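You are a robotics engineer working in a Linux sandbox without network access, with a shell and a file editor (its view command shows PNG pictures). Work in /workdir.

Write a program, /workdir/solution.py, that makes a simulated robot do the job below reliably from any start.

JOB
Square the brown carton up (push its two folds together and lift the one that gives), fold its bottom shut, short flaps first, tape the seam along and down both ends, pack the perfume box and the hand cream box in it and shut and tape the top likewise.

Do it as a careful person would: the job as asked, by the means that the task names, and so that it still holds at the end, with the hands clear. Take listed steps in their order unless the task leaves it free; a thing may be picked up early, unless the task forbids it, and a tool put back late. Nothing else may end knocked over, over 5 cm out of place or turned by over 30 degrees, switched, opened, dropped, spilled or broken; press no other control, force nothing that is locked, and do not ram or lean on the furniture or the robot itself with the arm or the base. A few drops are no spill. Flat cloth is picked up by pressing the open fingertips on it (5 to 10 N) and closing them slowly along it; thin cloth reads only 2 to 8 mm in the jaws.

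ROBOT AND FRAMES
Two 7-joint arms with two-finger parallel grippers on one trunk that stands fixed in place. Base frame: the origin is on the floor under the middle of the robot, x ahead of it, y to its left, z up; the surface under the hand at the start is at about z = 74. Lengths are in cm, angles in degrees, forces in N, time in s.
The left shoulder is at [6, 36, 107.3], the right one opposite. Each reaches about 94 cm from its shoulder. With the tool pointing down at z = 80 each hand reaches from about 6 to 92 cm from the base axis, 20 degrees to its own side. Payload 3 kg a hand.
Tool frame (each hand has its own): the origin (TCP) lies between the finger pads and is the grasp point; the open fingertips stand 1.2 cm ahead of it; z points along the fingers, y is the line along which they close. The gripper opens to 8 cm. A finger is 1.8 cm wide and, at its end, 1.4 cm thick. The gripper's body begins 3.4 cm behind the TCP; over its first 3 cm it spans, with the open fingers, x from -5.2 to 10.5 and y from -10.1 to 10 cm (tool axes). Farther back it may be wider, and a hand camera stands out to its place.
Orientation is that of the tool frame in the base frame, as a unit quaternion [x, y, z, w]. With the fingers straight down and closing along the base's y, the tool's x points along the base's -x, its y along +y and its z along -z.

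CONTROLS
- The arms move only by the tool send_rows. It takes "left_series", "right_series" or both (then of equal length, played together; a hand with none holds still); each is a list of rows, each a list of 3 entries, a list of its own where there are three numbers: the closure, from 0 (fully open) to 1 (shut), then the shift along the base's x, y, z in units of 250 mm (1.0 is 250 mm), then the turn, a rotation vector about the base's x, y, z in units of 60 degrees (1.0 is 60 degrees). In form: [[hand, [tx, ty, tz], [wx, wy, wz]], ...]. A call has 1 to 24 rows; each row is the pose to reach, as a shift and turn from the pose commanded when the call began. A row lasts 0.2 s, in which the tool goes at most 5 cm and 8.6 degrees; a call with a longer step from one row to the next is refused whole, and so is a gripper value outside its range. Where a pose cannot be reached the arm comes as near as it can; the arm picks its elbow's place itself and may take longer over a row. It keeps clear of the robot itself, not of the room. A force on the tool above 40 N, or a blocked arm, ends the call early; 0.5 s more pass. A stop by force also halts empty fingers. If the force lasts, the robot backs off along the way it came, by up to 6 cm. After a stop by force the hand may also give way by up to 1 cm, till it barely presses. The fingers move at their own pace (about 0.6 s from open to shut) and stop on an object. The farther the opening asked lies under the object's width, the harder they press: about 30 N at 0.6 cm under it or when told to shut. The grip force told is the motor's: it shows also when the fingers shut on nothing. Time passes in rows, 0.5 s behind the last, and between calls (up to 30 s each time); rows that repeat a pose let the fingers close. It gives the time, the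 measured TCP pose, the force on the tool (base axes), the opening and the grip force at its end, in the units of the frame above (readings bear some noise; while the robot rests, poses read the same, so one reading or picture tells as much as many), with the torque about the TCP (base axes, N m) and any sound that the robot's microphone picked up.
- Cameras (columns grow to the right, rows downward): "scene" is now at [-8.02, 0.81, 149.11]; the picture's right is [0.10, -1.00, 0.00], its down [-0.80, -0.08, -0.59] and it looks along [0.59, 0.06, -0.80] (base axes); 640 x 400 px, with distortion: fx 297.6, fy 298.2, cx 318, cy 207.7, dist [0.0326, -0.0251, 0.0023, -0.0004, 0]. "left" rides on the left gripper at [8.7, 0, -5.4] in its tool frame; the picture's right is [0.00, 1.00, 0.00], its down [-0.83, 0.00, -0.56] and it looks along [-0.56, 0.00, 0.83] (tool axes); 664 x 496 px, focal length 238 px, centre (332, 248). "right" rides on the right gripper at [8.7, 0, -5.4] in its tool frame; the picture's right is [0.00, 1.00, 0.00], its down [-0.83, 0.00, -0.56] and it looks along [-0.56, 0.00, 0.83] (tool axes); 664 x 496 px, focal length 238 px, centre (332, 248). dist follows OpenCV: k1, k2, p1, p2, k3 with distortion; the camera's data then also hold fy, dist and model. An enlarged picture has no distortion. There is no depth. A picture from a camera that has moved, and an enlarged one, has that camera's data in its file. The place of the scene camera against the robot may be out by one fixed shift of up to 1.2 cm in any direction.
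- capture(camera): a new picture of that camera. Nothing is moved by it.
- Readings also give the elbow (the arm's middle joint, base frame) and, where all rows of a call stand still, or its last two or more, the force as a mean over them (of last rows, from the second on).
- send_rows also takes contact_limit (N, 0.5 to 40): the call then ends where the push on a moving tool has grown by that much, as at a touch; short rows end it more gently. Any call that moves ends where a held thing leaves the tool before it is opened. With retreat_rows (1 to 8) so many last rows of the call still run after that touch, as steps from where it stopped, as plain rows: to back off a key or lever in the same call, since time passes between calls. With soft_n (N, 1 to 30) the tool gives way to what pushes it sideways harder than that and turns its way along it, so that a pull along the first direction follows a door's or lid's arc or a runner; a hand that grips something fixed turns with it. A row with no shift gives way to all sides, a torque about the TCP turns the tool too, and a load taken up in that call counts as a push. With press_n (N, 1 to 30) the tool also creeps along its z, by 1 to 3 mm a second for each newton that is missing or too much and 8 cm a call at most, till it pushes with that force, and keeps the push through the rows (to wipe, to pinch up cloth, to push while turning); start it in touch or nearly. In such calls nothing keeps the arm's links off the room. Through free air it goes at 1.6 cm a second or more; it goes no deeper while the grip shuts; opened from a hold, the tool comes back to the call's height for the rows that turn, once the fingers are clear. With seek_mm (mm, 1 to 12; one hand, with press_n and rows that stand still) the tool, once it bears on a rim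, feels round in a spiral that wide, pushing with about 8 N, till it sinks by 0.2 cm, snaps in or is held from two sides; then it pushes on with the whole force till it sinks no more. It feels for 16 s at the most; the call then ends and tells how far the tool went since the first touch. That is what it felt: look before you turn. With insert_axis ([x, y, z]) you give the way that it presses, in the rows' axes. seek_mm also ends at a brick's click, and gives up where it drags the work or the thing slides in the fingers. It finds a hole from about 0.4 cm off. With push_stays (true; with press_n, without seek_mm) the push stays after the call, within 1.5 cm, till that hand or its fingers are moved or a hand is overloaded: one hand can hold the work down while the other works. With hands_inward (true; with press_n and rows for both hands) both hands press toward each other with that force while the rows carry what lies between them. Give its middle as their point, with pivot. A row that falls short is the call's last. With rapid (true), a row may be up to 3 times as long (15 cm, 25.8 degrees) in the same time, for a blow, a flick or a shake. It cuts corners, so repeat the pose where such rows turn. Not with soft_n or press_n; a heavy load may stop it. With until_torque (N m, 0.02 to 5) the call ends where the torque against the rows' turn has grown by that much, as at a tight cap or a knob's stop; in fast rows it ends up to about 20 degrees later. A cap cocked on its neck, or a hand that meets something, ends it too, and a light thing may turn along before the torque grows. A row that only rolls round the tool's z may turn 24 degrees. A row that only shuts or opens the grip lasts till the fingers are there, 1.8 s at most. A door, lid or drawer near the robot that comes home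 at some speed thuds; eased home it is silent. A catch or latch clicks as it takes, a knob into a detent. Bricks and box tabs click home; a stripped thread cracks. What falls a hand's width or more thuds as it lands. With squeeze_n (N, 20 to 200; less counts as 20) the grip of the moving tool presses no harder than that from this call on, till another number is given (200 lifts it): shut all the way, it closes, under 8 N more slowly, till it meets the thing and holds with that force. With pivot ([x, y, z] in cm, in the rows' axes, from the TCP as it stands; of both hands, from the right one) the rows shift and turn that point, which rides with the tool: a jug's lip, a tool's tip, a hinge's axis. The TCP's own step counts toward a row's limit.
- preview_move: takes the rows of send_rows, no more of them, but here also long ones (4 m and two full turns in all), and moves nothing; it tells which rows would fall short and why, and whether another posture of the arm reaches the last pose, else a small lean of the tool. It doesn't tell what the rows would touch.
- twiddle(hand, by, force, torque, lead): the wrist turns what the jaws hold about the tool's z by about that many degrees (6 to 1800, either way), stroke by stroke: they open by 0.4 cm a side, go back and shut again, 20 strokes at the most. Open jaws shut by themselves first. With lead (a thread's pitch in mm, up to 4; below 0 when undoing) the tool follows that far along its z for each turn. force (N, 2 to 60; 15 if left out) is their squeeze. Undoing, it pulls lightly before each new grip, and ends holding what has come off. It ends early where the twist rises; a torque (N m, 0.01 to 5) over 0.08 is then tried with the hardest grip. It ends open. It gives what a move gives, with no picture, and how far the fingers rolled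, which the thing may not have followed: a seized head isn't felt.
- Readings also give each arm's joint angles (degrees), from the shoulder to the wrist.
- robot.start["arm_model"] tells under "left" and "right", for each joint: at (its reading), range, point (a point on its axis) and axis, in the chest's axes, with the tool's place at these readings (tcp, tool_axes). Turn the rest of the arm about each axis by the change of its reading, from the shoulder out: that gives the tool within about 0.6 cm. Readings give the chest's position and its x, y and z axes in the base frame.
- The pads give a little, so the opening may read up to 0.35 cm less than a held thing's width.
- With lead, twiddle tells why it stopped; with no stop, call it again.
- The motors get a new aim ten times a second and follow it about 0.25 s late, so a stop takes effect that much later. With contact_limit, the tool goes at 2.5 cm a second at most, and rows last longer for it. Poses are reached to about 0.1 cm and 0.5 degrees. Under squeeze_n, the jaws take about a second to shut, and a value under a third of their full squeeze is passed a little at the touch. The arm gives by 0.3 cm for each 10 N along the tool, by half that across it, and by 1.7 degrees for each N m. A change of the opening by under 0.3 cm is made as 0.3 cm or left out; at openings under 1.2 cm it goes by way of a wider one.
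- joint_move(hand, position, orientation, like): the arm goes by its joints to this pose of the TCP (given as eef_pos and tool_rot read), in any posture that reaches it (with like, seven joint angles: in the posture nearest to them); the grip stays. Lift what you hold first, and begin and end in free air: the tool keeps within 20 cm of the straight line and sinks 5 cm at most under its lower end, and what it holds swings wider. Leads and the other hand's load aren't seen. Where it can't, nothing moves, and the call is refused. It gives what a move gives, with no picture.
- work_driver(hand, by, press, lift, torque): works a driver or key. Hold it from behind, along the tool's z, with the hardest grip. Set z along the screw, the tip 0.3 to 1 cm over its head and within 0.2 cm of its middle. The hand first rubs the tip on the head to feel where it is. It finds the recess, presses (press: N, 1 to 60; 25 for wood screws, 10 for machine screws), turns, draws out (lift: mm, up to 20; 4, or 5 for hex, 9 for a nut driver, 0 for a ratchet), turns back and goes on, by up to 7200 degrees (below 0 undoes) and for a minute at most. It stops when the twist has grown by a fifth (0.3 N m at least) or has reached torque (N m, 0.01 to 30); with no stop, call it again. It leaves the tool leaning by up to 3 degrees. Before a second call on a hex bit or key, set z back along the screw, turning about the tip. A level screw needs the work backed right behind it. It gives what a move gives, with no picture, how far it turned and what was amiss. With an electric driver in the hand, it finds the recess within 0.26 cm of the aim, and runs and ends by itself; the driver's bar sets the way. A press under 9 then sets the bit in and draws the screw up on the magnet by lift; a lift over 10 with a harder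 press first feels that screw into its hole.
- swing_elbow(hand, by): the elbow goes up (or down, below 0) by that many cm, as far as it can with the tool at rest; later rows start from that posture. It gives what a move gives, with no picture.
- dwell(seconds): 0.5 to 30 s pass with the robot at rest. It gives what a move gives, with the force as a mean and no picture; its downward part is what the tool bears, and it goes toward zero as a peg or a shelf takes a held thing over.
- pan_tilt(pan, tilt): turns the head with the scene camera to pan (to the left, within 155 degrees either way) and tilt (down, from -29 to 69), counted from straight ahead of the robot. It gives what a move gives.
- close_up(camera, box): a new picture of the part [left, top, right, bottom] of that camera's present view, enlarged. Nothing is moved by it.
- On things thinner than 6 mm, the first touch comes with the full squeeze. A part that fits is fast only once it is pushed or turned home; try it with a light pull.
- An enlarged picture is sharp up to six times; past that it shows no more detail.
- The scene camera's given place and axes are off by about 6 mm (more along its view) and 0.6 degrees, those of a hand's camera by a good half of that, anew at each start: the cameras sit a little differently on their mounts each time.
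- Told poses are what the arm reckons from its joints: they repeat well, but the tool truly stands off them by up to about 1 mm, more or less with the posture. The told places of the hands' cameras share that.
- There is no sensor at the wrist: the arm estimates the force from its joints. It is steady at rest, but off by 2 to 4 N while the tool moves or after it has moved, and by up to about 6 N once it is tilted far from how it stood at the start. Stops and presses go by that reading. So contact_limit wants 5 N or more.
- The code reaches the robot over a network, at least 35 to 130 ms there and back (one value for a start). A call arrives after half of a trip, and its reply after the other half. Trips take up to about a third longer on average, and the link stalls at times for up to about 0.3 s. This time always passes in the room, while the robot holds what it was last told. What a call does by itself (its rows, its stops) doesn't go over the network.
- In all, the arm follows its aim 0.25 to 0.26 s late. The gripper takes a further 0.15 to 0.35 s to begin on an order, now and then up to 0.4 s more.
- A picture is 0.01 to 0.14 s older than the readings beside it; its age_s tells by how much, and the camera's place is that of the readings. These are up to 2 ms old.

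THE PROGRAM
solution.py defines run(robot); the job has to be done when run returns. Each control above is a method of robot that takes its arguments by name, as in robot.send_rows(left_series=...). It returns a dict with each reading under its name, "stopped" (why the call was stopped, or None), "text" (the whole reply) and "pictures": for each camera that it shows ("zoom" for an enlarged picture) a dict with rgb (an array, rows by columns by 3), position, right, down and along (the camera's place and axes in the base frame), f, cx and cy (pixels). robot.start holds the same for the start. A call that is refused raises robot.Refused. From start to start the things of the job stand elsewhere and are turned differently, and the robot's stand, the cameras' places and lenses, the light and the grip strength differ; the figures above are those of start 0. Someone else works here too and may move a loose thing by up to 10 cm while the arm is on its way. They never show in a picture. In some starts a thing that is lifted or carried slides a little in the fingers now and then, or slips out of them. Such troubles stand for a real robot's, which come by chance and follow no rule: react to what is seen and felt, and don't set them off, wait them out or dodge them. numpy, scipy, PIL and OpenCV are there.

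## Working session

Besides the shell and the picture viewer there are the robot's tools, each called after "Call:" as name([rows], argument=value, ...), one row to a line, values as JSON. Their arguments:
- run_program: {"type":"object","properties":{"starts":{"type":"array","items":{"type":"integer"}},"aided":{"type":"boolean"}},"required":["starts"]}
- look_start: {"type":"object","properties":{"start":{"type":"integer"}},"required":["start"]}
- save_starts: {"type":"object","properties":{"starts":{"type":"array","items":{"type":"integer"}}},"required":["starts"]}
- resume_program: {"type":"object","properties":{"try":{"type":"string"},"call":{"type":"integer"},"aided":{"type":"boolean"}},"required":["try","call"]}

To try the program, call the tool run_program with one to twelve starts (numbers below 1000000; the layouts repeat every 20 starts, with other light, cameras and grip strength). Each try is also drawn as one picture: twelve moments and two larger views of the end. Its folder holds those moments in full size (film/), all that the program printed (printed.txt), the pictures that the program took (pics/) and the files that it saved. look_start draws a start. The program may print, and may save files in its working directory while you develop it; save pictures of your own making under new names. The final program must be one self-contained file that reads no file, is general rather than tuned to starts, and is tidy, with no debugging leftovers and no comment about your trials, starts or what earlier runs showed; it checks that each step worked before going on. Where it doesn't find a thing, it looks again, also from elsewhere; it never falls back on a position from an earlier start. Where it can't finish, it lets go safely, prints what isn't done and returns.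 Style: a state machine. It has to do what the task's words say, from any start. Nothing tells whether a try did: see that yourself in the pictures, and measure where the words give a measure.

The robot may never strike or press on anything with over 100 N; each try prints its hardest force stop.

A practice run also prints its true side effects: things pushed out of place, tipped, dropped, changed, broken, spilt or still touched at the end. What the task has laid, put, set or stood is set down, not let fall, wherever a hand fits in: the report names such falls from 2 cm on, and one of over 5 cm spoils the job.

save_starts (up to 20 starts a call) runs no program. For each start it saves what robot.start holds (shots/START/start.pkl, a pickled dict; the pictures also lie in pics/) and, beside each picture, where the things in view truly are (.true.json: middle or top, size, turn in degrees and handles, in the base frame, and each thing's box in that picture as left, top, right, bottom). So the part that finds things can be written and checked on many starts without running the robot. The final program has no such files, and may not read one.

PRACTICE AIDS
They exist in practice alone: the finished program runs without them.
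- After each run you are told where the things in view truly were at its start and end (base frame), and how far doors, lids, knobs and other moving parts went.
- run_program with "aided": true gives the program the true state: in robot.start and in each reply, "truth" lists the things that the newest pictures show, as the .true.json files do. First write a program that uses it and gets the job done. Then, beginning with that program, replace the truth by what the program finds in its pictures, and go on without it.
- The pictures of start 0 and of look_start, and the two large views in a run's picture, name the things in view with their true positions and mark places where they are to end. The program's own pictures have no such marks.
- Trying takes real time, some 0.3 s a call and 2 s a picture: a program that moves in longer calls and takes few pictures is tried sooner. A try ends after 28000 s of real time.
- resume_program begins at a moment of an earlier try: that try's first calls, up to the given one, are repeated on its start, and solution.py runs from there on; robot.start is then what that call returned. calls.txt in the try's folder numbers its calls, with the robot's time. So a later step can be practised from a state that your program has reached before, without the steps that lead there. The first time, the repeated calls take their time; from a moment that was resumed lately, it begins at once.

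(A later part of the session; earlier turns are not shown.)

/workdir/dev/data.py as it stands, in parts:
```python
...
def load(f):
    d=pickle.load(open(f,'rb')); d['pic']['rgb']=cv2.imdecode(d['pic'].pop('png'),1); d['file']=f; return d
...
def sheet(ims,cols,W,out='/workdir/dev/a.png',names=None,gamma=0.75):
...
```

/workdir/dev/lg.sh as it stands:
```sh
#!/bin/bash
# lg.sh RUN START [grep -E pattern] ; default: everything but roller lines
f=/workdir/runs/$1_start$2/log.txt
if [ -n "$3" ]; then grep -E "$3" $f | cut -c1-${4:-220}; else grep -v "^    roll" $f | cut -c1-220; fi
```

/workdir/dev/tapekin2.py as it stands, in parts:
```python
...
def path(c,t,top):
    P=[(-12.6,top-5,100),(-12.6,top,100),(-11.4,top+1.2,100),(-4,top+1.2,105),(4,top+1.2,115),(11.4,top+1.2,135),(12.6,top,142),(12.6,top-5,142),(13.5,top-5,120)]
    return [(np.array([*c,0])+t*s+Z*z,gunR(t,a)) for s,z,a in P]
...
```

```bash
cd /workdir; bash dev/lg.sh 074 9 | sed -n 1,200p | grep -v "^left_\|^right_\|^time" | tail -90 | cut -c1-260
```

```text
    box [46.0 21.1 -90.0] err(al 0.86 ac -0.00 yaw 0.0) (0.3s)
    gun 1 [55.3 -51.9 348.8] err(al 1.31 ac -1.13 yaw -0.2) (2.5s)
    calibrate True [-0.1 0.2 0.0] (0.0s)
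    survey edge 35.4 leaflet [88.0 -7.0 -2.7] goods ['[58.4 21.0 82.0]', '[46.4 21.6 -90.0]'] gun [54.7 -50.9 349.0] flat [57.8 -11.3 -25.2] shift [-0.1 0.2 0.0] err(al 0.52 ac -0.54 yaw -0.2) (4.6s)
STATE #13 t=4 place_flat elbows 36 -35
    from_hands carton [57.6 -10.7 336.2] guess [57.8 -11.3 334.8] err(al 0.05 ac -0.14 yaw 1.2) (0.2s)
    from_hands carton [55.3 -13.0 270.8] guess [54.8 -13.3 268.8] err(al 0.17 ac -0.16 yaw 0.8) (0.3s)
STATE #22 t=25 place_flat elbows 29 -31
    from_hands carton [55.3 -12.8 269.8] guess [55.3 -13.0 270.8] err(al 0.05 ac -0.16 yaw -0.2) (0.2s)
    from_hands carton [54.8 -14.1 250.8] guess [54.4 -14.0 250.0] err(al 0.08 ac 0.00 yaw 0.8) (0.3s)
STATE #31 t=37 place_flat elbows 28 -29
STATE #31 t=37 square elbows 0 0
    from_hands carton [54.3 -14.1 249.8] guess [54.8 -14.1 250.8] err(al 0.25 ac -0.46 yaw -0.2) (0.2s)
STATE #46 t=88 inspect elbows 35 -44
    jury {'flat': [252, 143, 142], 'lying': [304, 216, 334]}
    carton ('lying', 90, 0) [53.4 -19.1 250.2] planned [53.1 -17.4 249.8] err(al 0.48 ac 0.44 yaw 0.2) Kw=91 rw=89 (1.0s)
STATE #52 t=97 check_walls elbows 35 -40
    wall_angle 89 [53.4 -19.0 250.1] (0.3s)
STATE #52 t=97 stand_up elbows 0 0
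    jury {'lying': [263, 250, 166], 'bottom up': [287, 305, 308]}
    carton ('bottom up', 0, 0) [53.4 -13.8 246.2] planned [53.0 -13.0 245.0] err(al 0.42 ac 0.66 yaw 1.7) Kw=89 lw=91 rw=91 (0.9s)
    calibrate True [-0.5 1.0 0.0] (0.0s)
STATE #64 t=124 fold_short_flaps elbows 35 -41
STATE #69 t=146 inspect elbows 30 -36
    carton ('bottom up', 92, 0) [52.8 -12.9 245.5] planned [53.0 -13.0 245.0] err(al -0.07 ac -0.24 yaw 0.9) Kw=90 lbf=94 lw=90 rbf=94 rw=90 (0.4s)
STATE #73 t=151 check_short_flaps elbows 35 -36
    short_flap_angles [94.0 93.0] (0.0s)
STATE #73 t=151 fold_long_flaps elbows 0 0
STATE #80 t=171 inspect elbows 35 -35
    carton ('bottom up', 92, 50) [52.8 -12.9 204.0] planned [53.0 -13.0 205.0] err(al 0.00 ac -0.23 yaw -1.1) Kbf=50 Kw=90 fbf=50 lbf=94 rbf=94 rw=90 (0.4s)
STATE #84 t=179 take_gun elbows 43 -35
    gun 1 [54.7 -50.9 -11.0] err(al 0.60 ac -0.25 yaw 0.0) (1.7s)
    from_hands gun [54.6 -50.8 -10.5] guess [54.7 -50.9 -11.0] err(al 0.40 ac -0.22 yaw 0.5) (0.1s)
STATE #90 t=193 tape elbows 35 -49
   #91 send_rows ['heard: thud'] stopped in row 8 (right hand): the held thing left the tool; the commanded pose is now the measured one
   TROUBLE l [42.0 26.0 110.0] e[0.0 0.0 0.0] F[-3.5 0.8 1.1] w7.99 g0 J[3,-33,11,146,6,67,10] | r [58.0 -38.2 111.6] e[0.0 0.0 0.0] F[3.3 -1.5 1.7] w0.00 g32 J[-23,19,-3,106,64,115,44]
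STATE #91 t=195 recover elbows 35 -43
STATE #95 t=200 fetch_gun elbows 35 -45
    gun 1 [78.2 -34.4 179.2]  (1.6s)
    from_hands gun [78.1 -34.1 180.0] guess [78.2 -34.4 179.2] err(al 0.34 ac -0.09 yaw 1.0) (0.2s)
    touch True right z 76.91 w2.20 (0.0s)
STATE #110 t=238 fetch_gun elbows 35 -40
    gun 1 [54.8 -51.2 -11.5] err(al 0.69 ac -0.35 yaw -0.5) (2.3s)
STATE #111 t=238 inspect elbows 0 0
    carton ('bottom up', 92, 50) [52.6 -12.9 203.8] planned [52.8 -12.9 205.0] err(al 0.15 ac -0.37 yaw -1.3) Kbf=50 Kw=90 fbf=50 lbf=94 rbf=94 rw=90 (0.4s)
STATE #115 t=243 take_gun elbows 35 -35
    gun 1 [54.9 -51.0 -10.8] err(al 0.71 ac -0.21 yaw 0.2) (2.1s)
    from_hands gun [54.7 -50.9 -10.0] guess [54.9 -51.0 -10.8] err(al 0.50 ac -0.13 yaw 1.0) (0.1s)
STATE #121 t=257 tape elbows 35 -49
    touch True right z 110.57 w2.20 (0.0s)
   #149 send_rows ['heard: snap'] None
STATE #152 t=335 return_gun elbows 35 -39
   #153 send_rows ['heard: thud'] stopped in row 11 (right hand): the held thing left the tool; the commanded pose is now the measured one
   TROUBLE l [48.7 9.7 99.6] e[0.0 0.0 0.0] F[-2.0 -1.2 0.9] w7.99 g0 J[-2,-3,33,133,2,49,30] | r [50.5 -44.7 106.9] e[0.0 0.0 0.0] F[3.9 -0.6 1.8] w0.00 g30 J[-24,17,-12,115,56,118,34]
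STATE #153 t=338 recover elbows 32 -44
STATE #157 t=346 fetch_gun elbows 35 -46
    gun 1 [56.4 -30.9 243.8] err(al -0.47 ac -2.76 yaw 43.8) (2.3s)
   #159 send_rows [] stopped in row 20 (right hand): the force on the tool passed its limit at 151 N (the readings are from after the stop); the commanded pose is now the measured one
   TROUBLE l [42.1 25.9 110.0] e[0.0 0.0 0.0] F[-2.4 -1.4 -0.9] w7.99 g0 J[3,-33,11,146,6,67,10] | r [56.6 -26.8 87.8] e[0.0 0.0 0.0] F[2.7 -1.1 2.8] w6.43 g0 J[-93,-54,101,129,66,62,84]
STATE #159 t=354 recover elbows 35 -10
STATE #163 t=362 fetch_gun elbows 35 -35
    gun 1 [56.6 -30.7 242.0] err(al -0.54 ac -2.72 yaw 42.0) (2.1s)
   #165 send_rows [] stopped in row 20 (right hand): the force on the tool passed its limit at 158 N (the readings are from after the stop); the commanded pose is now the measured one
   TROUBLE l [42.0 26.0 110.0] e[0.0 0.0 0.0] F[-0.3 0.1 -1.1] w7.99 g0 J[3,-33,11,146,6,67,10] | r [56.9 -26.6 87.8] e[0.0 0.0 0.0] F[0.6 0.8 4.2] w6.43 g0 J[-104,-32,115,130,44,45,98]
STATE #165 t=369 recover elbows 35 -19
STATE #169 t=377 fetch_gun elbows 35 -35
    gun 1 [56.8 -30.9 241.8] err(al -0.54 ac -2.47 yaw 41.8) (2.2s)
   #171 send_rows [] stopped in row 20 (right hand): the force on the tool passed its limit at 206 N (the readings are from after the stop); the commanded pose is now the measured one
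   TROUBLE l [42.0 26.0 110.0] e[0.0 0.0 0.0] F[-2.0 -2.5 -1.9] w7.99 g0 J[3,-33,11,146,6,67,10] | r [57.2 -26.8 87.8] e[0.0 0.0 0.0] F[1.6 -1.1 2.9] w6.43 g0 J[-104,-33,115,130,44,46,98]
STATE #171 t=384 recover elbows 35 -18
STATE #175 t=392 fetch_gun elbows 35 -35
    gun 1 [56.4 -30.7 243.0] err(al -0.56 ac -2.84 yaw 43.0) (2.1s)
   #177 send_rows [] stopped in row 20 (right hand): the force on the tool passed its limit at 192 N (the readings are from after the stop); the commanded pose is now the measured one
   TROUBLE l [42.0 26.0 110.1] e[0.0 0.0 0.0] F[-1.6 0.0 0.7] w7.99 g0 J[3,-33,11,146,6,67,10] | r [56.7 -26.6 87.8] e[0.0 0.0 0.0] F[0.9 -1.3 5.2] w6.43 g0 J[-104,-32,115,131,44,44,97]
STATE #177 t=399 recover elbows 35 -19
STATE #181 t=406 fetch_gun elbows 35 -35
    gun 1 [56.6 -30.9 243.5] err(al -0.51 ac -2.65 yaw 43.5) (2.1s)
   #183 send_rows [] stopped in row 20 (right hand): the force on the tool passed its limit at 144 N (the readings are from after the stop); the commanded pose is now the measured one
   TROUBLE l [42.0 26.0 110.0] e[0.0 0.0 0.0] F[-1.6 -1.8 -0.7] w7.99 g0 J[3,-33,11,146,6,67,10] | r [56.8 -26.6 87.8] e[0.0 0.0 0.0] F[1.6 -0.3 3.8] w6.43 g0 J[-94,-54,102,128,66,61,85]
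STATE #183 t=414 recover elbows 35 -10
STATE #187 t=422 fetch_gun elbows 35 -35
    gun 1 [56.6 -30.8 242.2] err(al -0.55 ac -2.65 yaw 42.2) (2.1s)
   #189 send_rows [] stopped in row 20 (right hand): the force on the tool passed its limit at 242 N (the readings are from after the stop); the commanded pose is now the measured one
   TROUBLE l [42.0 26.0 110.0] e[0.0 0.0 0.0] F[-1.1 0.7 1.1] w7.99 g0 J[3,-33,11,146,6,67,10] | r [56.9 -26.7 87.8] e[0.0 0.0 0.0] F[-0.1 -1.7 4.9] w6.43 g0 J[-105,-31,116,131,43,44,98]
STATE #189 t=429 recover elbows 35 -19
STATE #193 t=436 fetch_gun elbows 35 -35
    gun 1 [56.2 -30.7 244.2] err(al -0.53 ac -3.00 yaw 44.2) (2.1s)
   #195 send_rows [] stopped in row 20 (right hand): the force on the tool passed its limit at 159 N (the readings are from after the stop); the commanded pose is now the measured one
   TROUBLE l [42.0 26.0 110.0] e[0.0 0.0 0.0] F[-2.6 -1.8 -0.5] w7.99 g0 J[4,-33,11,146,6,67,10] | r [56.5 -26.6 87.9] e[0.0 0.0 0.0] F[2.5 -0.8 4.6] w6.43 g0 J[-93,-54,101,129,65,61,85]
STATE #195 t=444 recover elbows 35 -10
```

```bash
cd /workdir; cat dev/data.py dev/v.py; ls runs/074_start9/*gun*.pkl | head -30; ls runs/069*/ | head -30; cat dev/slip_lab.py
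```

```text
import pickle,glob,cv2,numpy as np,os
def load(f):
    d=pickle.load(open(f,'rb')); d['pic']['rgb']=cv2.imdecode(d['pic'].pop('png'),1); d['file']=f; return d
def files(pat,runs='05[4-9]*|0[6-9]*|1*'):
    return sorted(f for r in runs.split('|') for f in glob.glob('/workdir/runs/%s/*%s.pkl'%(r,pat)))
def short(f): return f.split('/')[-2].replace('_start','s')+'/'+os.path.basename(f)[:2]
def sheet(ims,cols,W,out='/workdir/dev/a.png',names=None,gamma=0.75):
    o=[]
    for k,im in enumerate(ims):
        if im.ndim==2: im=np.dstack([im]*3)
        im=cv2.resize(im,(W,int(im.shape[0]*W/im.shape[1])),interpolation=cv2.INTER_AREA)
        im=((im/255.)**gamma*255).astype('uint8')
        if names: cv2.putText(im,names[k],(2,11),0,.4,(255,255,0),1)
        o.append(im)
    H=max(i.shape[0] for i in o); M=np.zeros((H*((len(o)+cols-1)//cols),W*cols,3),'uint8')
    for k,i in enumerate(o): M[k//cols*H:k//cols*H+i.shape[0],k%cols*W:k%cols*W+W]=i
    cv2.imwrite(out,M[...,::-1])
import sys,time; sys.path.insert(0,'/workdir/dev')
from data import *
for f in ('10_base','20_vision','30_poses','35_eyes'): exec(open('/workdir/dev/src/%s.py'%f).read())
exec(open('/workdir/dev/src_aided/truth_eyes.py').read().split('class Eyes')[0].replace("LOG=open('log.txt','w',buffering=1)",""))
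def mode_tint(v,pts):
    c=v.sample(v.chroma,pts).reshape(-1,2); c=c[~np.isnan(c[:,0])]
    H,a,b=np.histogram2d(*c.T,bins=200,range=[[-.5,.5],[-.25,.75]]); H=cv2.GaussianBlur(H,(0,0),3); i,j=np.unravel_index(H.argmax(),H.shape); return np.array([a[i],b[j]])+.0025
GRID=np.stack(np.meshgrid(np.arange(20,115,.5),np.arange(-85,50,.5),[74.],indexing='ij'),-1)[:,:,0]
def draw(v,solids,rgb):
    im=rgb.copy(); c,_=cv2.findContours(v.silhouette(solids),cv2.RETR_LIST,cv2.CHAIN_APPROX_NONE); cv2.drawContours(im,c,-1,(0,255,0),1); return im
def rundirs(runs): return sorted(d for r in runs.split('|') for d in glob.glob('/workdir/runs/'+r))
def scene_tint(d): return mode_tint(View(load(glob.glob(d+'/*surveyz_zoom.pkl')[0])['pic']),GRID)
import json
def shot(k):
    s=pickle.load(open('/workdir/shots/%d/start.pkl'%k,'rb')); p=dict(s['pictures']['scene']); K=np.array([[p['f'],0,p['cx']],[0,p['fy'],p['cy']],[0,0,1]]); K2=K.copy(); K2[1,1]=p['f']
    p['rgb']=cv2.undistort(p['rgb'],K,np.array(p['dist']),None,K2); T={}
    for f in glob.glob('/workdir/shots/%d/pics/*.true.json'%k):
        d=json.load(open(f)); T.update({t['name']:t for t in (d if isinstance(d,list) else d['things'])})
    return p,s,T
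def hand_tint(rd,h): return commonest_tint(View(shot(int(rd.split('start')[1]))[1]['pictures'][h]))
def tints(rd):
    o={h:hand_tint(rd,h) for h in HANDS}; o['zoom']=scene_tint(rd); return o
runs/074_start9/085_take_gun_zoom.pkl
runs/074_start9/087_take_gun_right.pkl
runs/074_start9/096_fetch_gun_zoom.pkl
runs/074_start9/099_fetch_gun_right.pkl
runs/074_start9/111_fetch_gun_zoom.pkl
runs/074_start9/116_take_gun_zoom.pkl
runs/074_start9/118_take_gun_right.pkl
runs/074_start9/158_fetch_gun_zoom.pkl
runs/074_start9/164_fetch_gun_zoom.pkl
runs/074_start9/170_fetch_gun_zoom.pkl
runs/074_start9/176_fetch_gun_zoom.pkl
runs/074_start9/182_fetch_gun_zoom.pkl
runs/074_start9/188_fetch_gun_zoom.pkl
runs/074_start9/194_fetch_gun_zoom.pkl
runs/074_start9/200_fetch_gun_zoom.pkl
runs/074_start9/206_fetch_gun_zoom.pkl
runs/069_start25/:
004__zoom.pkl
005__zoom.pkl
009__zoom.pkl
011__zoom.pkl
013__zoom.pkl
015__zoom.pkl
021__zoom.pkl
025__zoom.pkl
027__zoom.pkl
029__zoom.pkl
031__zoom.pkl
037__zoom.pkl
041__zoom.pkl
043__zoom.pkl
045__zoom.pkl
047__zoom.pkl
053__zoom.pkl
057__zoom.pkl
059__zoom.pkl
061__zoom.pkl
063__zoom.pkl
069__zoom.pkl
073__zoom.pkl
075__zoom.pkl
077__zoom.pkl
079__zoom.pkl
085__zoom.pkl
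calls.txt
film

def run(robot):
    px=Proxy(robot); job=Job(px); a=job.arms; e=job.eyes
    def truth():
        e.take('scene'); return px.T.get('red tape gun')
    def inhand(tag):
        t=truth(); p,R=a.pose('right')
        if t is None: return log('   ',tag,'not in view w%.2f'%a.opening('right'))
        A=R@tool(180).T; c=A.T@(np.array(t['centre'])-p)+GUN_GRIP; h=A.T@(np.array(t['handles'][0])-p)+GUN_GRIP-[-9.3,-1.7,0]
        log('   ',tag,'centre',f1(c),'handle',f1(h),'w%.2f g%.0f t%.0f'%(a.opening('right'),a.reply['right_gripper_force'],a.reply['time']))
    try:
        a.park(); e.overview=e.take('scene'); edge,e.top=table_top(e.overview)
        for trial in range(5):
            t=truth()
            if t is None: log('gun not in view'); break
            g=Spot(*t['centre'][:2],t['yaw']); d=np.array(t['handles'][0])-g.at(); side=1 if d@g.across<0 else -1
            log('trial',trial,f1(g),'z',t['centre'][2],'tilt',t['tilt'],'side',side,'edge',edge)
            if t['tilt']>5 or abs(g.yaw)>100: break
            a.closure['right']=0.2
            a.move('right',[gun_grip_pose(g).up(h) for h in (28,9,4,0)],hold=1); a.grip('right',1.0,squeeze_n=200)
            home=Spot(edge+22,-50,0); tag='raise'
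            try:
                a.move('right',gun_raising(g,205),step=2); inhand(tag)
                tag='carry'; up=gun_raising(home,205)[-1]
                a.move('right',[up.up(8),up.up(8).by(12*Y),up.up(8)]); inhand(tag)
                tag='dwell'; a.call('dwell',seconds=10); inhand(tag)
                tag='lower'; a.move('right',gun_raising(home,205)[::-1],step=2); inhand(tag); job.release_gun()
            except Trouble as tr:
                log('  LOST in',tag,str(tr)[:60],f1(a.pose('right').p),'t%.0f'%a.reply['time']); a.sync(); a.grip('right',0.2); a.move('right',[a.aim['right'].at_height(104)])
            a.park('right')
        t=truth(); log('end',t and (t['centre'],t['yaw'],t['tilt']))
    except Exception: log(traceback.format_exc())
    px.pan_tilt(pan=150,tilt=-20)
```

```bash
cd /workdir; python3 - <<'E'
import sys; sys.path.insert(0,'dev')
from data import *
a=load('runs/074_start9/158_fetch_gun_zoom.pkl'); b=load('runs/074_start9/099_fetch_gun_right.pkl'); c=load('runs/074_start9/087_take_gun_right.pkl')
print(a['pic']['rgb'].shape,b['pic']['rgb'].shape)
im=a['pic']['rgb']; h,w=im.shape[:2]
sheet([im[int(h*.3):int(h*.75),int(w*.45):int(w*.9)],b['pic']['rgb'],c['pic']['rgb']],2,640)
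print(a['truth'].get('red tape gun'))
E
```

```text
(397, 640, 3) (496, 664, 3)
{'name': 'red tape gun', 'centre': [58.7, -32.5, 76.9], 'size': [30.7, 12.5, 5.8], 'yaw': -160.0, 'tilt': 0, 'foot_top_z': [74.0, 79.8], 'handles': [[66.9, -27.7, 76.9]]}
```

View /workdir/dev/a.png

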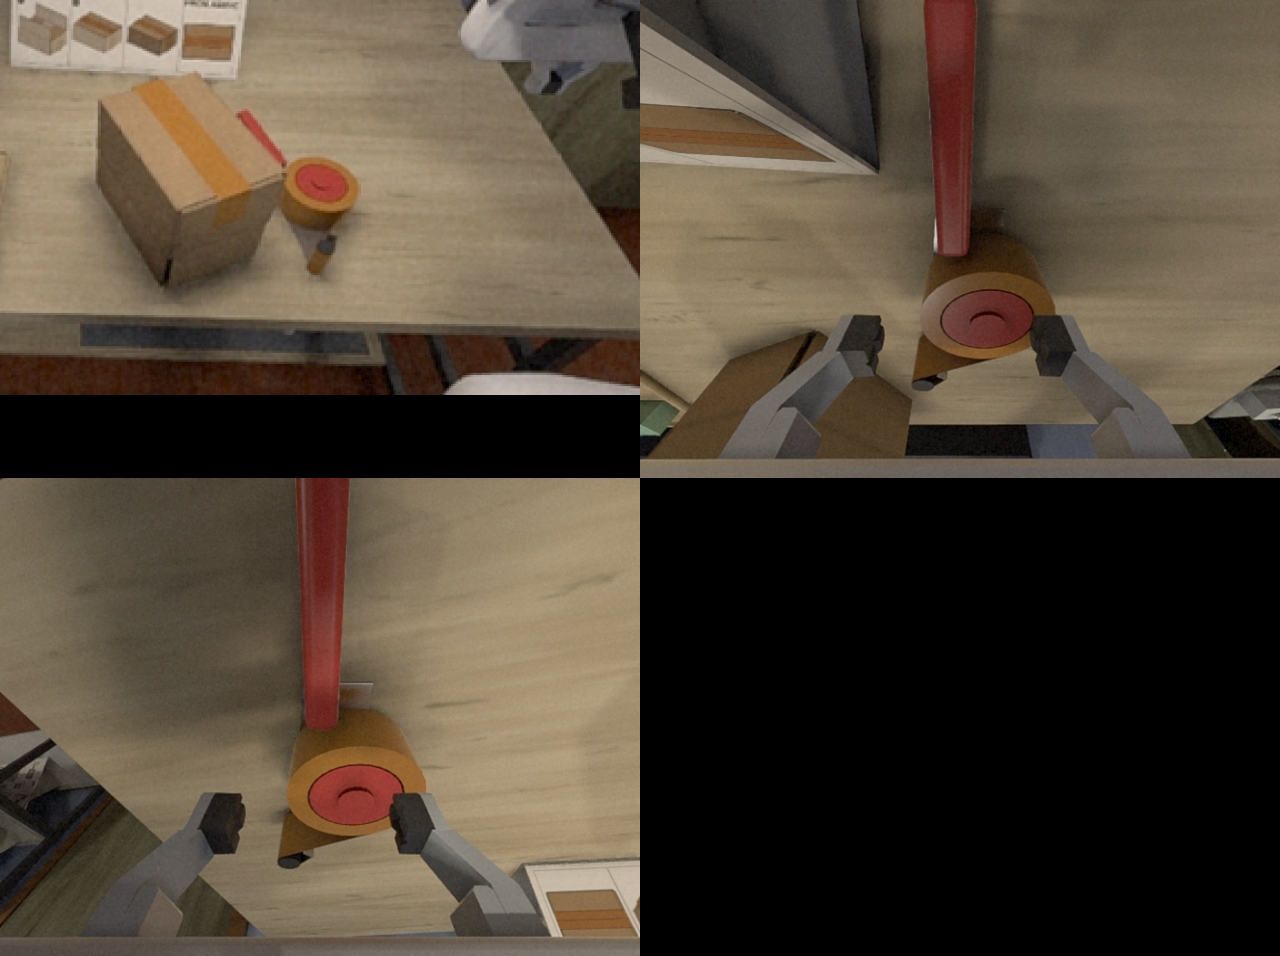

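```bash
cd /workdir; bash dev/lg.sh 074 10 | grep -v "^left_\|^right_\|^time\|^chest" | sed -n '/take_gun/,$p' | cut -c1-250 | head -75; echo ------; bash dev/lg.sh 074 8 | grep -v "^left_\|^right_\|^time\|^chest" | grep -A7 -E "square|pack" | cut -c1-230 | head -70
```

```text
STATE #75 t=161 take_gun elbows 42 -35
    gun 1 [59.7 -46.2 347.5] err(al 0.19 ac -0.01 yaw -0.5) (1.5s)
    from_hands gun [59.5 -46.3 -12.0] guess [59.7 -46.2 -12.5] err(al 0.02 ac -0.11 yaw 0.0) (0.2s)
   #81 send_rows [] stopped in row 7 (right hand): the held thing left the tool; the commanded pose is now the measured one
   TROUBLE l [42.0 26.0 110.0] e[0.0 0.0 0.0] F[1.9 -0.2 -0.8] w7.98 g0 J[3,-33,11,146,7,67,10] | r [55.4 -47.1 84.4] e[0.0 0.0 0.0] F[-0.3 1.2 -2.6] w0.00 g27 J[-11,24,-5,120,15,58,17]
STATE #81 t=173 recover elbows 35 -40
STATE #85 t=178 fetch_gun elbows 35 -41
    gun 1 [58.0 -48.1 329.8] err(al 0.35 ac -0.10 yaw -0.2) (1.6s)
STATE #86 t=178 inspect elbows 0 0
    carton ('bottom up', 92, 50) [52.8 -12.9 204.8] planned [52.6 -12.9 205.0] err(al -0.02 ac -0.28 yaw -2.8) Kbf=50 Kw=88 fbf=50 lbf=93 rbf=94 rw=92 (0.2s)
STATE #90 t=183 take_gun elbows 35 -35
    gun 1 [57.8 -48.1 329.5] err(al 0.24 ac -0.16 yaw -0.5) (1.5s)
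    from_hands gun [57.6 -47.9 -29.5] guess [57.8 -48.1 -30.5] err(al 0.01 ac -0.14 yaw 0.5) (0.1s)
STATE #96 t=196 tape elbows 35 -49
   #97 send_rows [] stopped in row 4 (right hand): the held thing left the tool; the commanded pose is now the measured one
   TROUBLE l [42.0 26.0 110.0] e[0.0 0.0 0.0] F[1.1 -0.7 -1.2] w7.98 g0 J[3,-33,11,146,7,67,10] | r [53.5 -47.5 111.2] e[0.0 0.0 0.0] F[0.7 -0.7 -3.3] w0.00 g27 J[-38,13,1,112,59,112,45]
STATE #97 t=198 recover elbows 35 -45
STATE #101 t=203 fetch_gun elbows 35 -47
    gun 1 [40.7 -38.0 18.0] err(al -7.31 ac -2.60 yaw -13.0) (2.1s)
    from_hands gun [41.5 -36.2 -0.2] guess [40.7 -38.0 18.0] err(al -5.26 ac -2.94 yaw -31.2) (0.2s)
   TROUBLE l [42.0 26.0 110.0] e[0.0 0.0 0.0] F[1.0 -0.2 -0.3] w7.98 g0 J[3,-33,11,146,7,67,10] | r [37.7 -37.9 76.9] e[-0.0 -0.1 -0.0] F[-1.1 0.5 -1.0] w6.40 g0 J[-3,14,0,168,2,-1,-4]
STATE #107 t=215 recover elbows 35 -37
STATE #111 t=220 fetch_gun elbows 35 -37
    gun 1 [45.0 -28.0 239.5] err(al 0.32 ac -0.09 yaw 1.5) (2.1s)
    from_hands gun [44.8 -27.6 237.2] guess [45.0 -28.0 239.5] err(al 0.03 ac -0.42 yaw -0.8) (0.1s)
    touch True right z 76.91 w2.21 (0.0s)
STATE #125 t=255 fetch_gun elbows 35 -48
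    gun 1 [57.9 -47.8 330.5] err(al 0.10 ac 0.02 yaw -0.5) (1.6s)
STATE #126 t=255 inspect elbows 0 0
    carton ('bottom up', 92, 50) [41.9 4.8 345.8] planned [52.8 -12.9 205.0] err(al -0.19 ac 0.05 yaw 1.6) Kbf=50 Kw=89 fbf=50 lbf=93 lw=91 rbf=93 rw=91 (0.5s)
STATE #130 t=260 take_gun elbows 35 -35
    gun 1 [57.9 -48.0 -30.0] err(al 0.21 ac -0.13 yaw -1.0) (1.6s)
    from_hands gun [57.8 -47.9 -28.8] guess [57.9 -48.0 -30.0] err(al 0.03 ac -0.09 yaw 0.2) (0.1s)
STATE #136 t=273 tape elbows 35 -49
    touch True right z 111.32 w2.21 (0.0s)
   #148 send_rows ['heard: snap'] None
   #153 send_rows [] stopped in row 1 (left hand): the arm was blocked (arm near the other arm); the commanded pose is now the measured one
   TROUBLE l [47.8 3.3 93.2] e[0.0 0.0 0.0] F[0.7 1.4 0.8] w7.98 g0 J[-64,-50,96,126,58,64,-39] | r [25.5 9.0 108.9] e[0.0 0.0 0.0] F[-0.5 -1.0 -7.3] w2.21 g39 J[26,-28,39,159,164,52,-11]
STATE #153 t=319 recover elbows 39 -35
   TROUBLE l [53.1 24.4 105.0] e[0.0 0.0 0.0] F[0.4 1.2 -1.0] w7.98 g0 J[-69,-41,73,130,42,70,-57] | r [37.1 -22.8 109.2] e[0.0 0.0 0.0] F[0.3 0.2 -6.8] w2.21 g39 J[85,-93,-77,145,163,-33,-86]
STATE #156 t=327 recover elbows 16 -68
   TROUBLE l [53.2 24.6 109.0] e[0.0 0.0 0.0] F[-0.3 -0.9 -1.1] w7.98 g0 J[-68,-41,69,126,39,76,-56] | r [37.0 -22.6 112.4] e[0.0 0.0 0.0] F[0.4 -1.0 -7.1] w2.21 g38 J[86,-91,-72,145,165,-32,-82]
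right
STATE #158 t=330 recover elbows 16 -68
   TROUBLE l [53.1 24.6 113.0] e[0.0 0.0 0.0] F[0.5 -0.9 -1.0] w7.98 g0 J[-67,-41,65,122,37,81,-55] | r [37.1 -22.5 114.5] e[0.0 0.0 0.0] F[-0.5 0.2 -7.4] w2.21 g39 J[87,-91,-68,144,165,-33,-78]
STATE #160 t=332 recover elbows 16 -68
   TROUBLE l [53.2 24.6 117.1] e[0.0 0.0 0.0] F[1.0 -0.9 0.5] w7.98 g0 J[-67,-40,62,117,35,86,-54] | r [41.7 -20.1 112.3] e[0.0 0.0 0.0] F[1.8 0.6 -6.9] w2.21 g39 J[97,-88,-74,135,164,-33,-77]
STATE #162 t=336 recover elbows 17 -68
   TROUBLE l [53.2 24.6 121.0] e[0.0 0.0 0.0] F[-0.2 0.9 -0.9] w7.98 g0 J[-67,-38,60,111,33,90,-52] | r [41.7 -19.9 114.7] e[0.0 0.0 0.0] F[0.3 0.3 -8.5] w2.21 g39 J[97,-86,-71,134,165,-33,-74]
righ
STATE #164 t=338 recover elbows 18 -66
   TROUBLE l [53.2 24.7 125.0] e[0.0 0.0 0.0] F[0.3 0.1 0.1] w7.98 g0 J[-69,-36,59,105,31,95,-51] | r [44.0 -18.1 112.7] e[0.0 0.0 0.0] F[0.9 -0.1 -7.2] w2.21 g39 J[103,-86,-74,130,163,-33,-73]
STATE #166 t=341 recover elbows 19 -66
   TROUBLE l [53.2 24.6 129.0] e[0.0 0.0 0.0] F[0.4 1.2 -0.6] w7.98 g0 J[-71,-34,59,97,29,100,-50] | r [43.9 -17.9 114.8] e[0.0 0.0 0.0] F[-0.8 -0.9 -8.2] w2.21 g40 J[103,-84,-72,129,164,-33,-71]
STATE #168 t=344 recover elbows 20 -65
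STATE #168 t=344 give_up elbows 0 0
STATE #170 t=347 report elbows 22 -65
------
STATE #22 t=25 square elbows 0 0
    from_hands carton [45.9 -11.5 272.5] guess [46.1 -11.6 270.2] err(al -0.21 ac -0.18 yaw 1.5) (0.2s)
STATE #26 t=34 place_flat elbows 32 -35
STATE #26 t=34 square elbows 0 0
    from_hands carton [45.9 -11.5 272.8] guess [45.9 -11.5 272.5] err(al -0.21 ac -0.25 yaw 1.8) (0.3s)
STATE #40 t=83 inspect elbows 32 -36
    jury {'flat': [371, 203, 157], 'lying': [439, 274, 408]}
    carton ('lying', 90, 0) [46.5 -15.8 270.8] planned [46.0 -15.0 272.8] err(al 0.01 ac -0.16 yaw -1.2) Kw=90 lw=90 rw=90 (1.1s)
STATE #46 t=90 check_walls elbows 35 -36
    wall_angle 92 [46.5 -16.2 272.0] (0.4s)
STATE #46 t=90 stand_up elbows 0 0
--
STATE #166 t=394 pack elbows 42 -35
    box [59.5 23.4 21.0] err(al -0.57 ac 0.62 yaw 0.0) (0.3s)
    from_hands perfume box [60.1 23.2 21.0] guess [59.5 23.4 21.0] err(al -0.12 ac 0.24 yaw 0.0) (0.2s)
   #174 send_rows [] stopped in row 3 (left hand): the held thing left the tool; the commanded pose is now the measured one
   TROUBLE l [60.5 23.4 80.6] e[0.0 0.0 0.0] F[-0.9 -1.2 -1.0] w4.50 g0 J[22,27,-11,131,-36,8,-111] | r [42.1 -44.0 110.0] e[0.0 0.0 0.0] F[0.6 -1.4 0.1] w8.00 g0 J[-8,-33,-4,146,-2,67,-11]
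STATE #174 t=407 recover elbows 34 -35
STATE #178 t=416 inspect elbows 35 -35
    carton ('upright', 0, -50) [52.4 -9.7 245.5] planned [52.4 -9.6 245.0] err(al 0.13 ac -0.79 yaw 0.7) Ktf=-50 ftf=-49 lw=89 rw=89 (0.2s)
STATE #182 t=419 pack elbows 35 -35
    box [59.5 23.6 21.0] err(al -0.57 ac 0.58 yaw 0.0) (0.3s)
    from_hands perfume box [60.0 23.4 20.8] guess [59.5 23.6 21.0] err(al -0.11 ac 0.20 yaw -0.2) (0.1s)
    touch True left z 77.35 w5.00 (0.0s)
    from_hands perfume box [52.1 -9.4 -25.0] guess [52.4 -9.7 -25.0] err(al -0.49 ac 0.17 yaw 0.0) (0.1s)
STATE #196 t=446 inspect elbows 34 -35
    carton ('upright', 0, -50) [52.2 -9.7 245.8] planned [52.4 -9.7 245.0] err(al 0.13 ac -0.82 yaw 0.9) Ktf=-50 ftf=-49 lw=89 rw=89 (0.2s)
STATE #200 t=454 pack elbows 35 -35
    box [54.9 34.5 25.8] err(al -0.35 ac 0.72 yaw -0.2) (0.3s)
    from_hands hand cream box [55.3 34.3 26.5] guess [54.9 34.5 25.8] err(al -0.03 ac 0.36 yaw 0.5) (0.2s)
    touch True left z 80.87 w4.08 (0.0s)
    from_hands hand cream box [51.6 -9.2 -25.0] guess [52.2 -9.7 -25.0] err(al -0.75 ac 0.26 yaw 0.0) (0.1s)
STATE #214 t=483 inspect elbows 38 -35
    carton ('upright', 0, -50) [52.2 -9.6 245.8] planned [52.2 -9.7 245.0] err(al 0.02 ac -0.87 yaw 0.9) Ktf=-50 ftf=-49 lw=89 rw=89 (0.2s)
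STATE #218 t=492 fold_short_flaps elbows 35 -35
```

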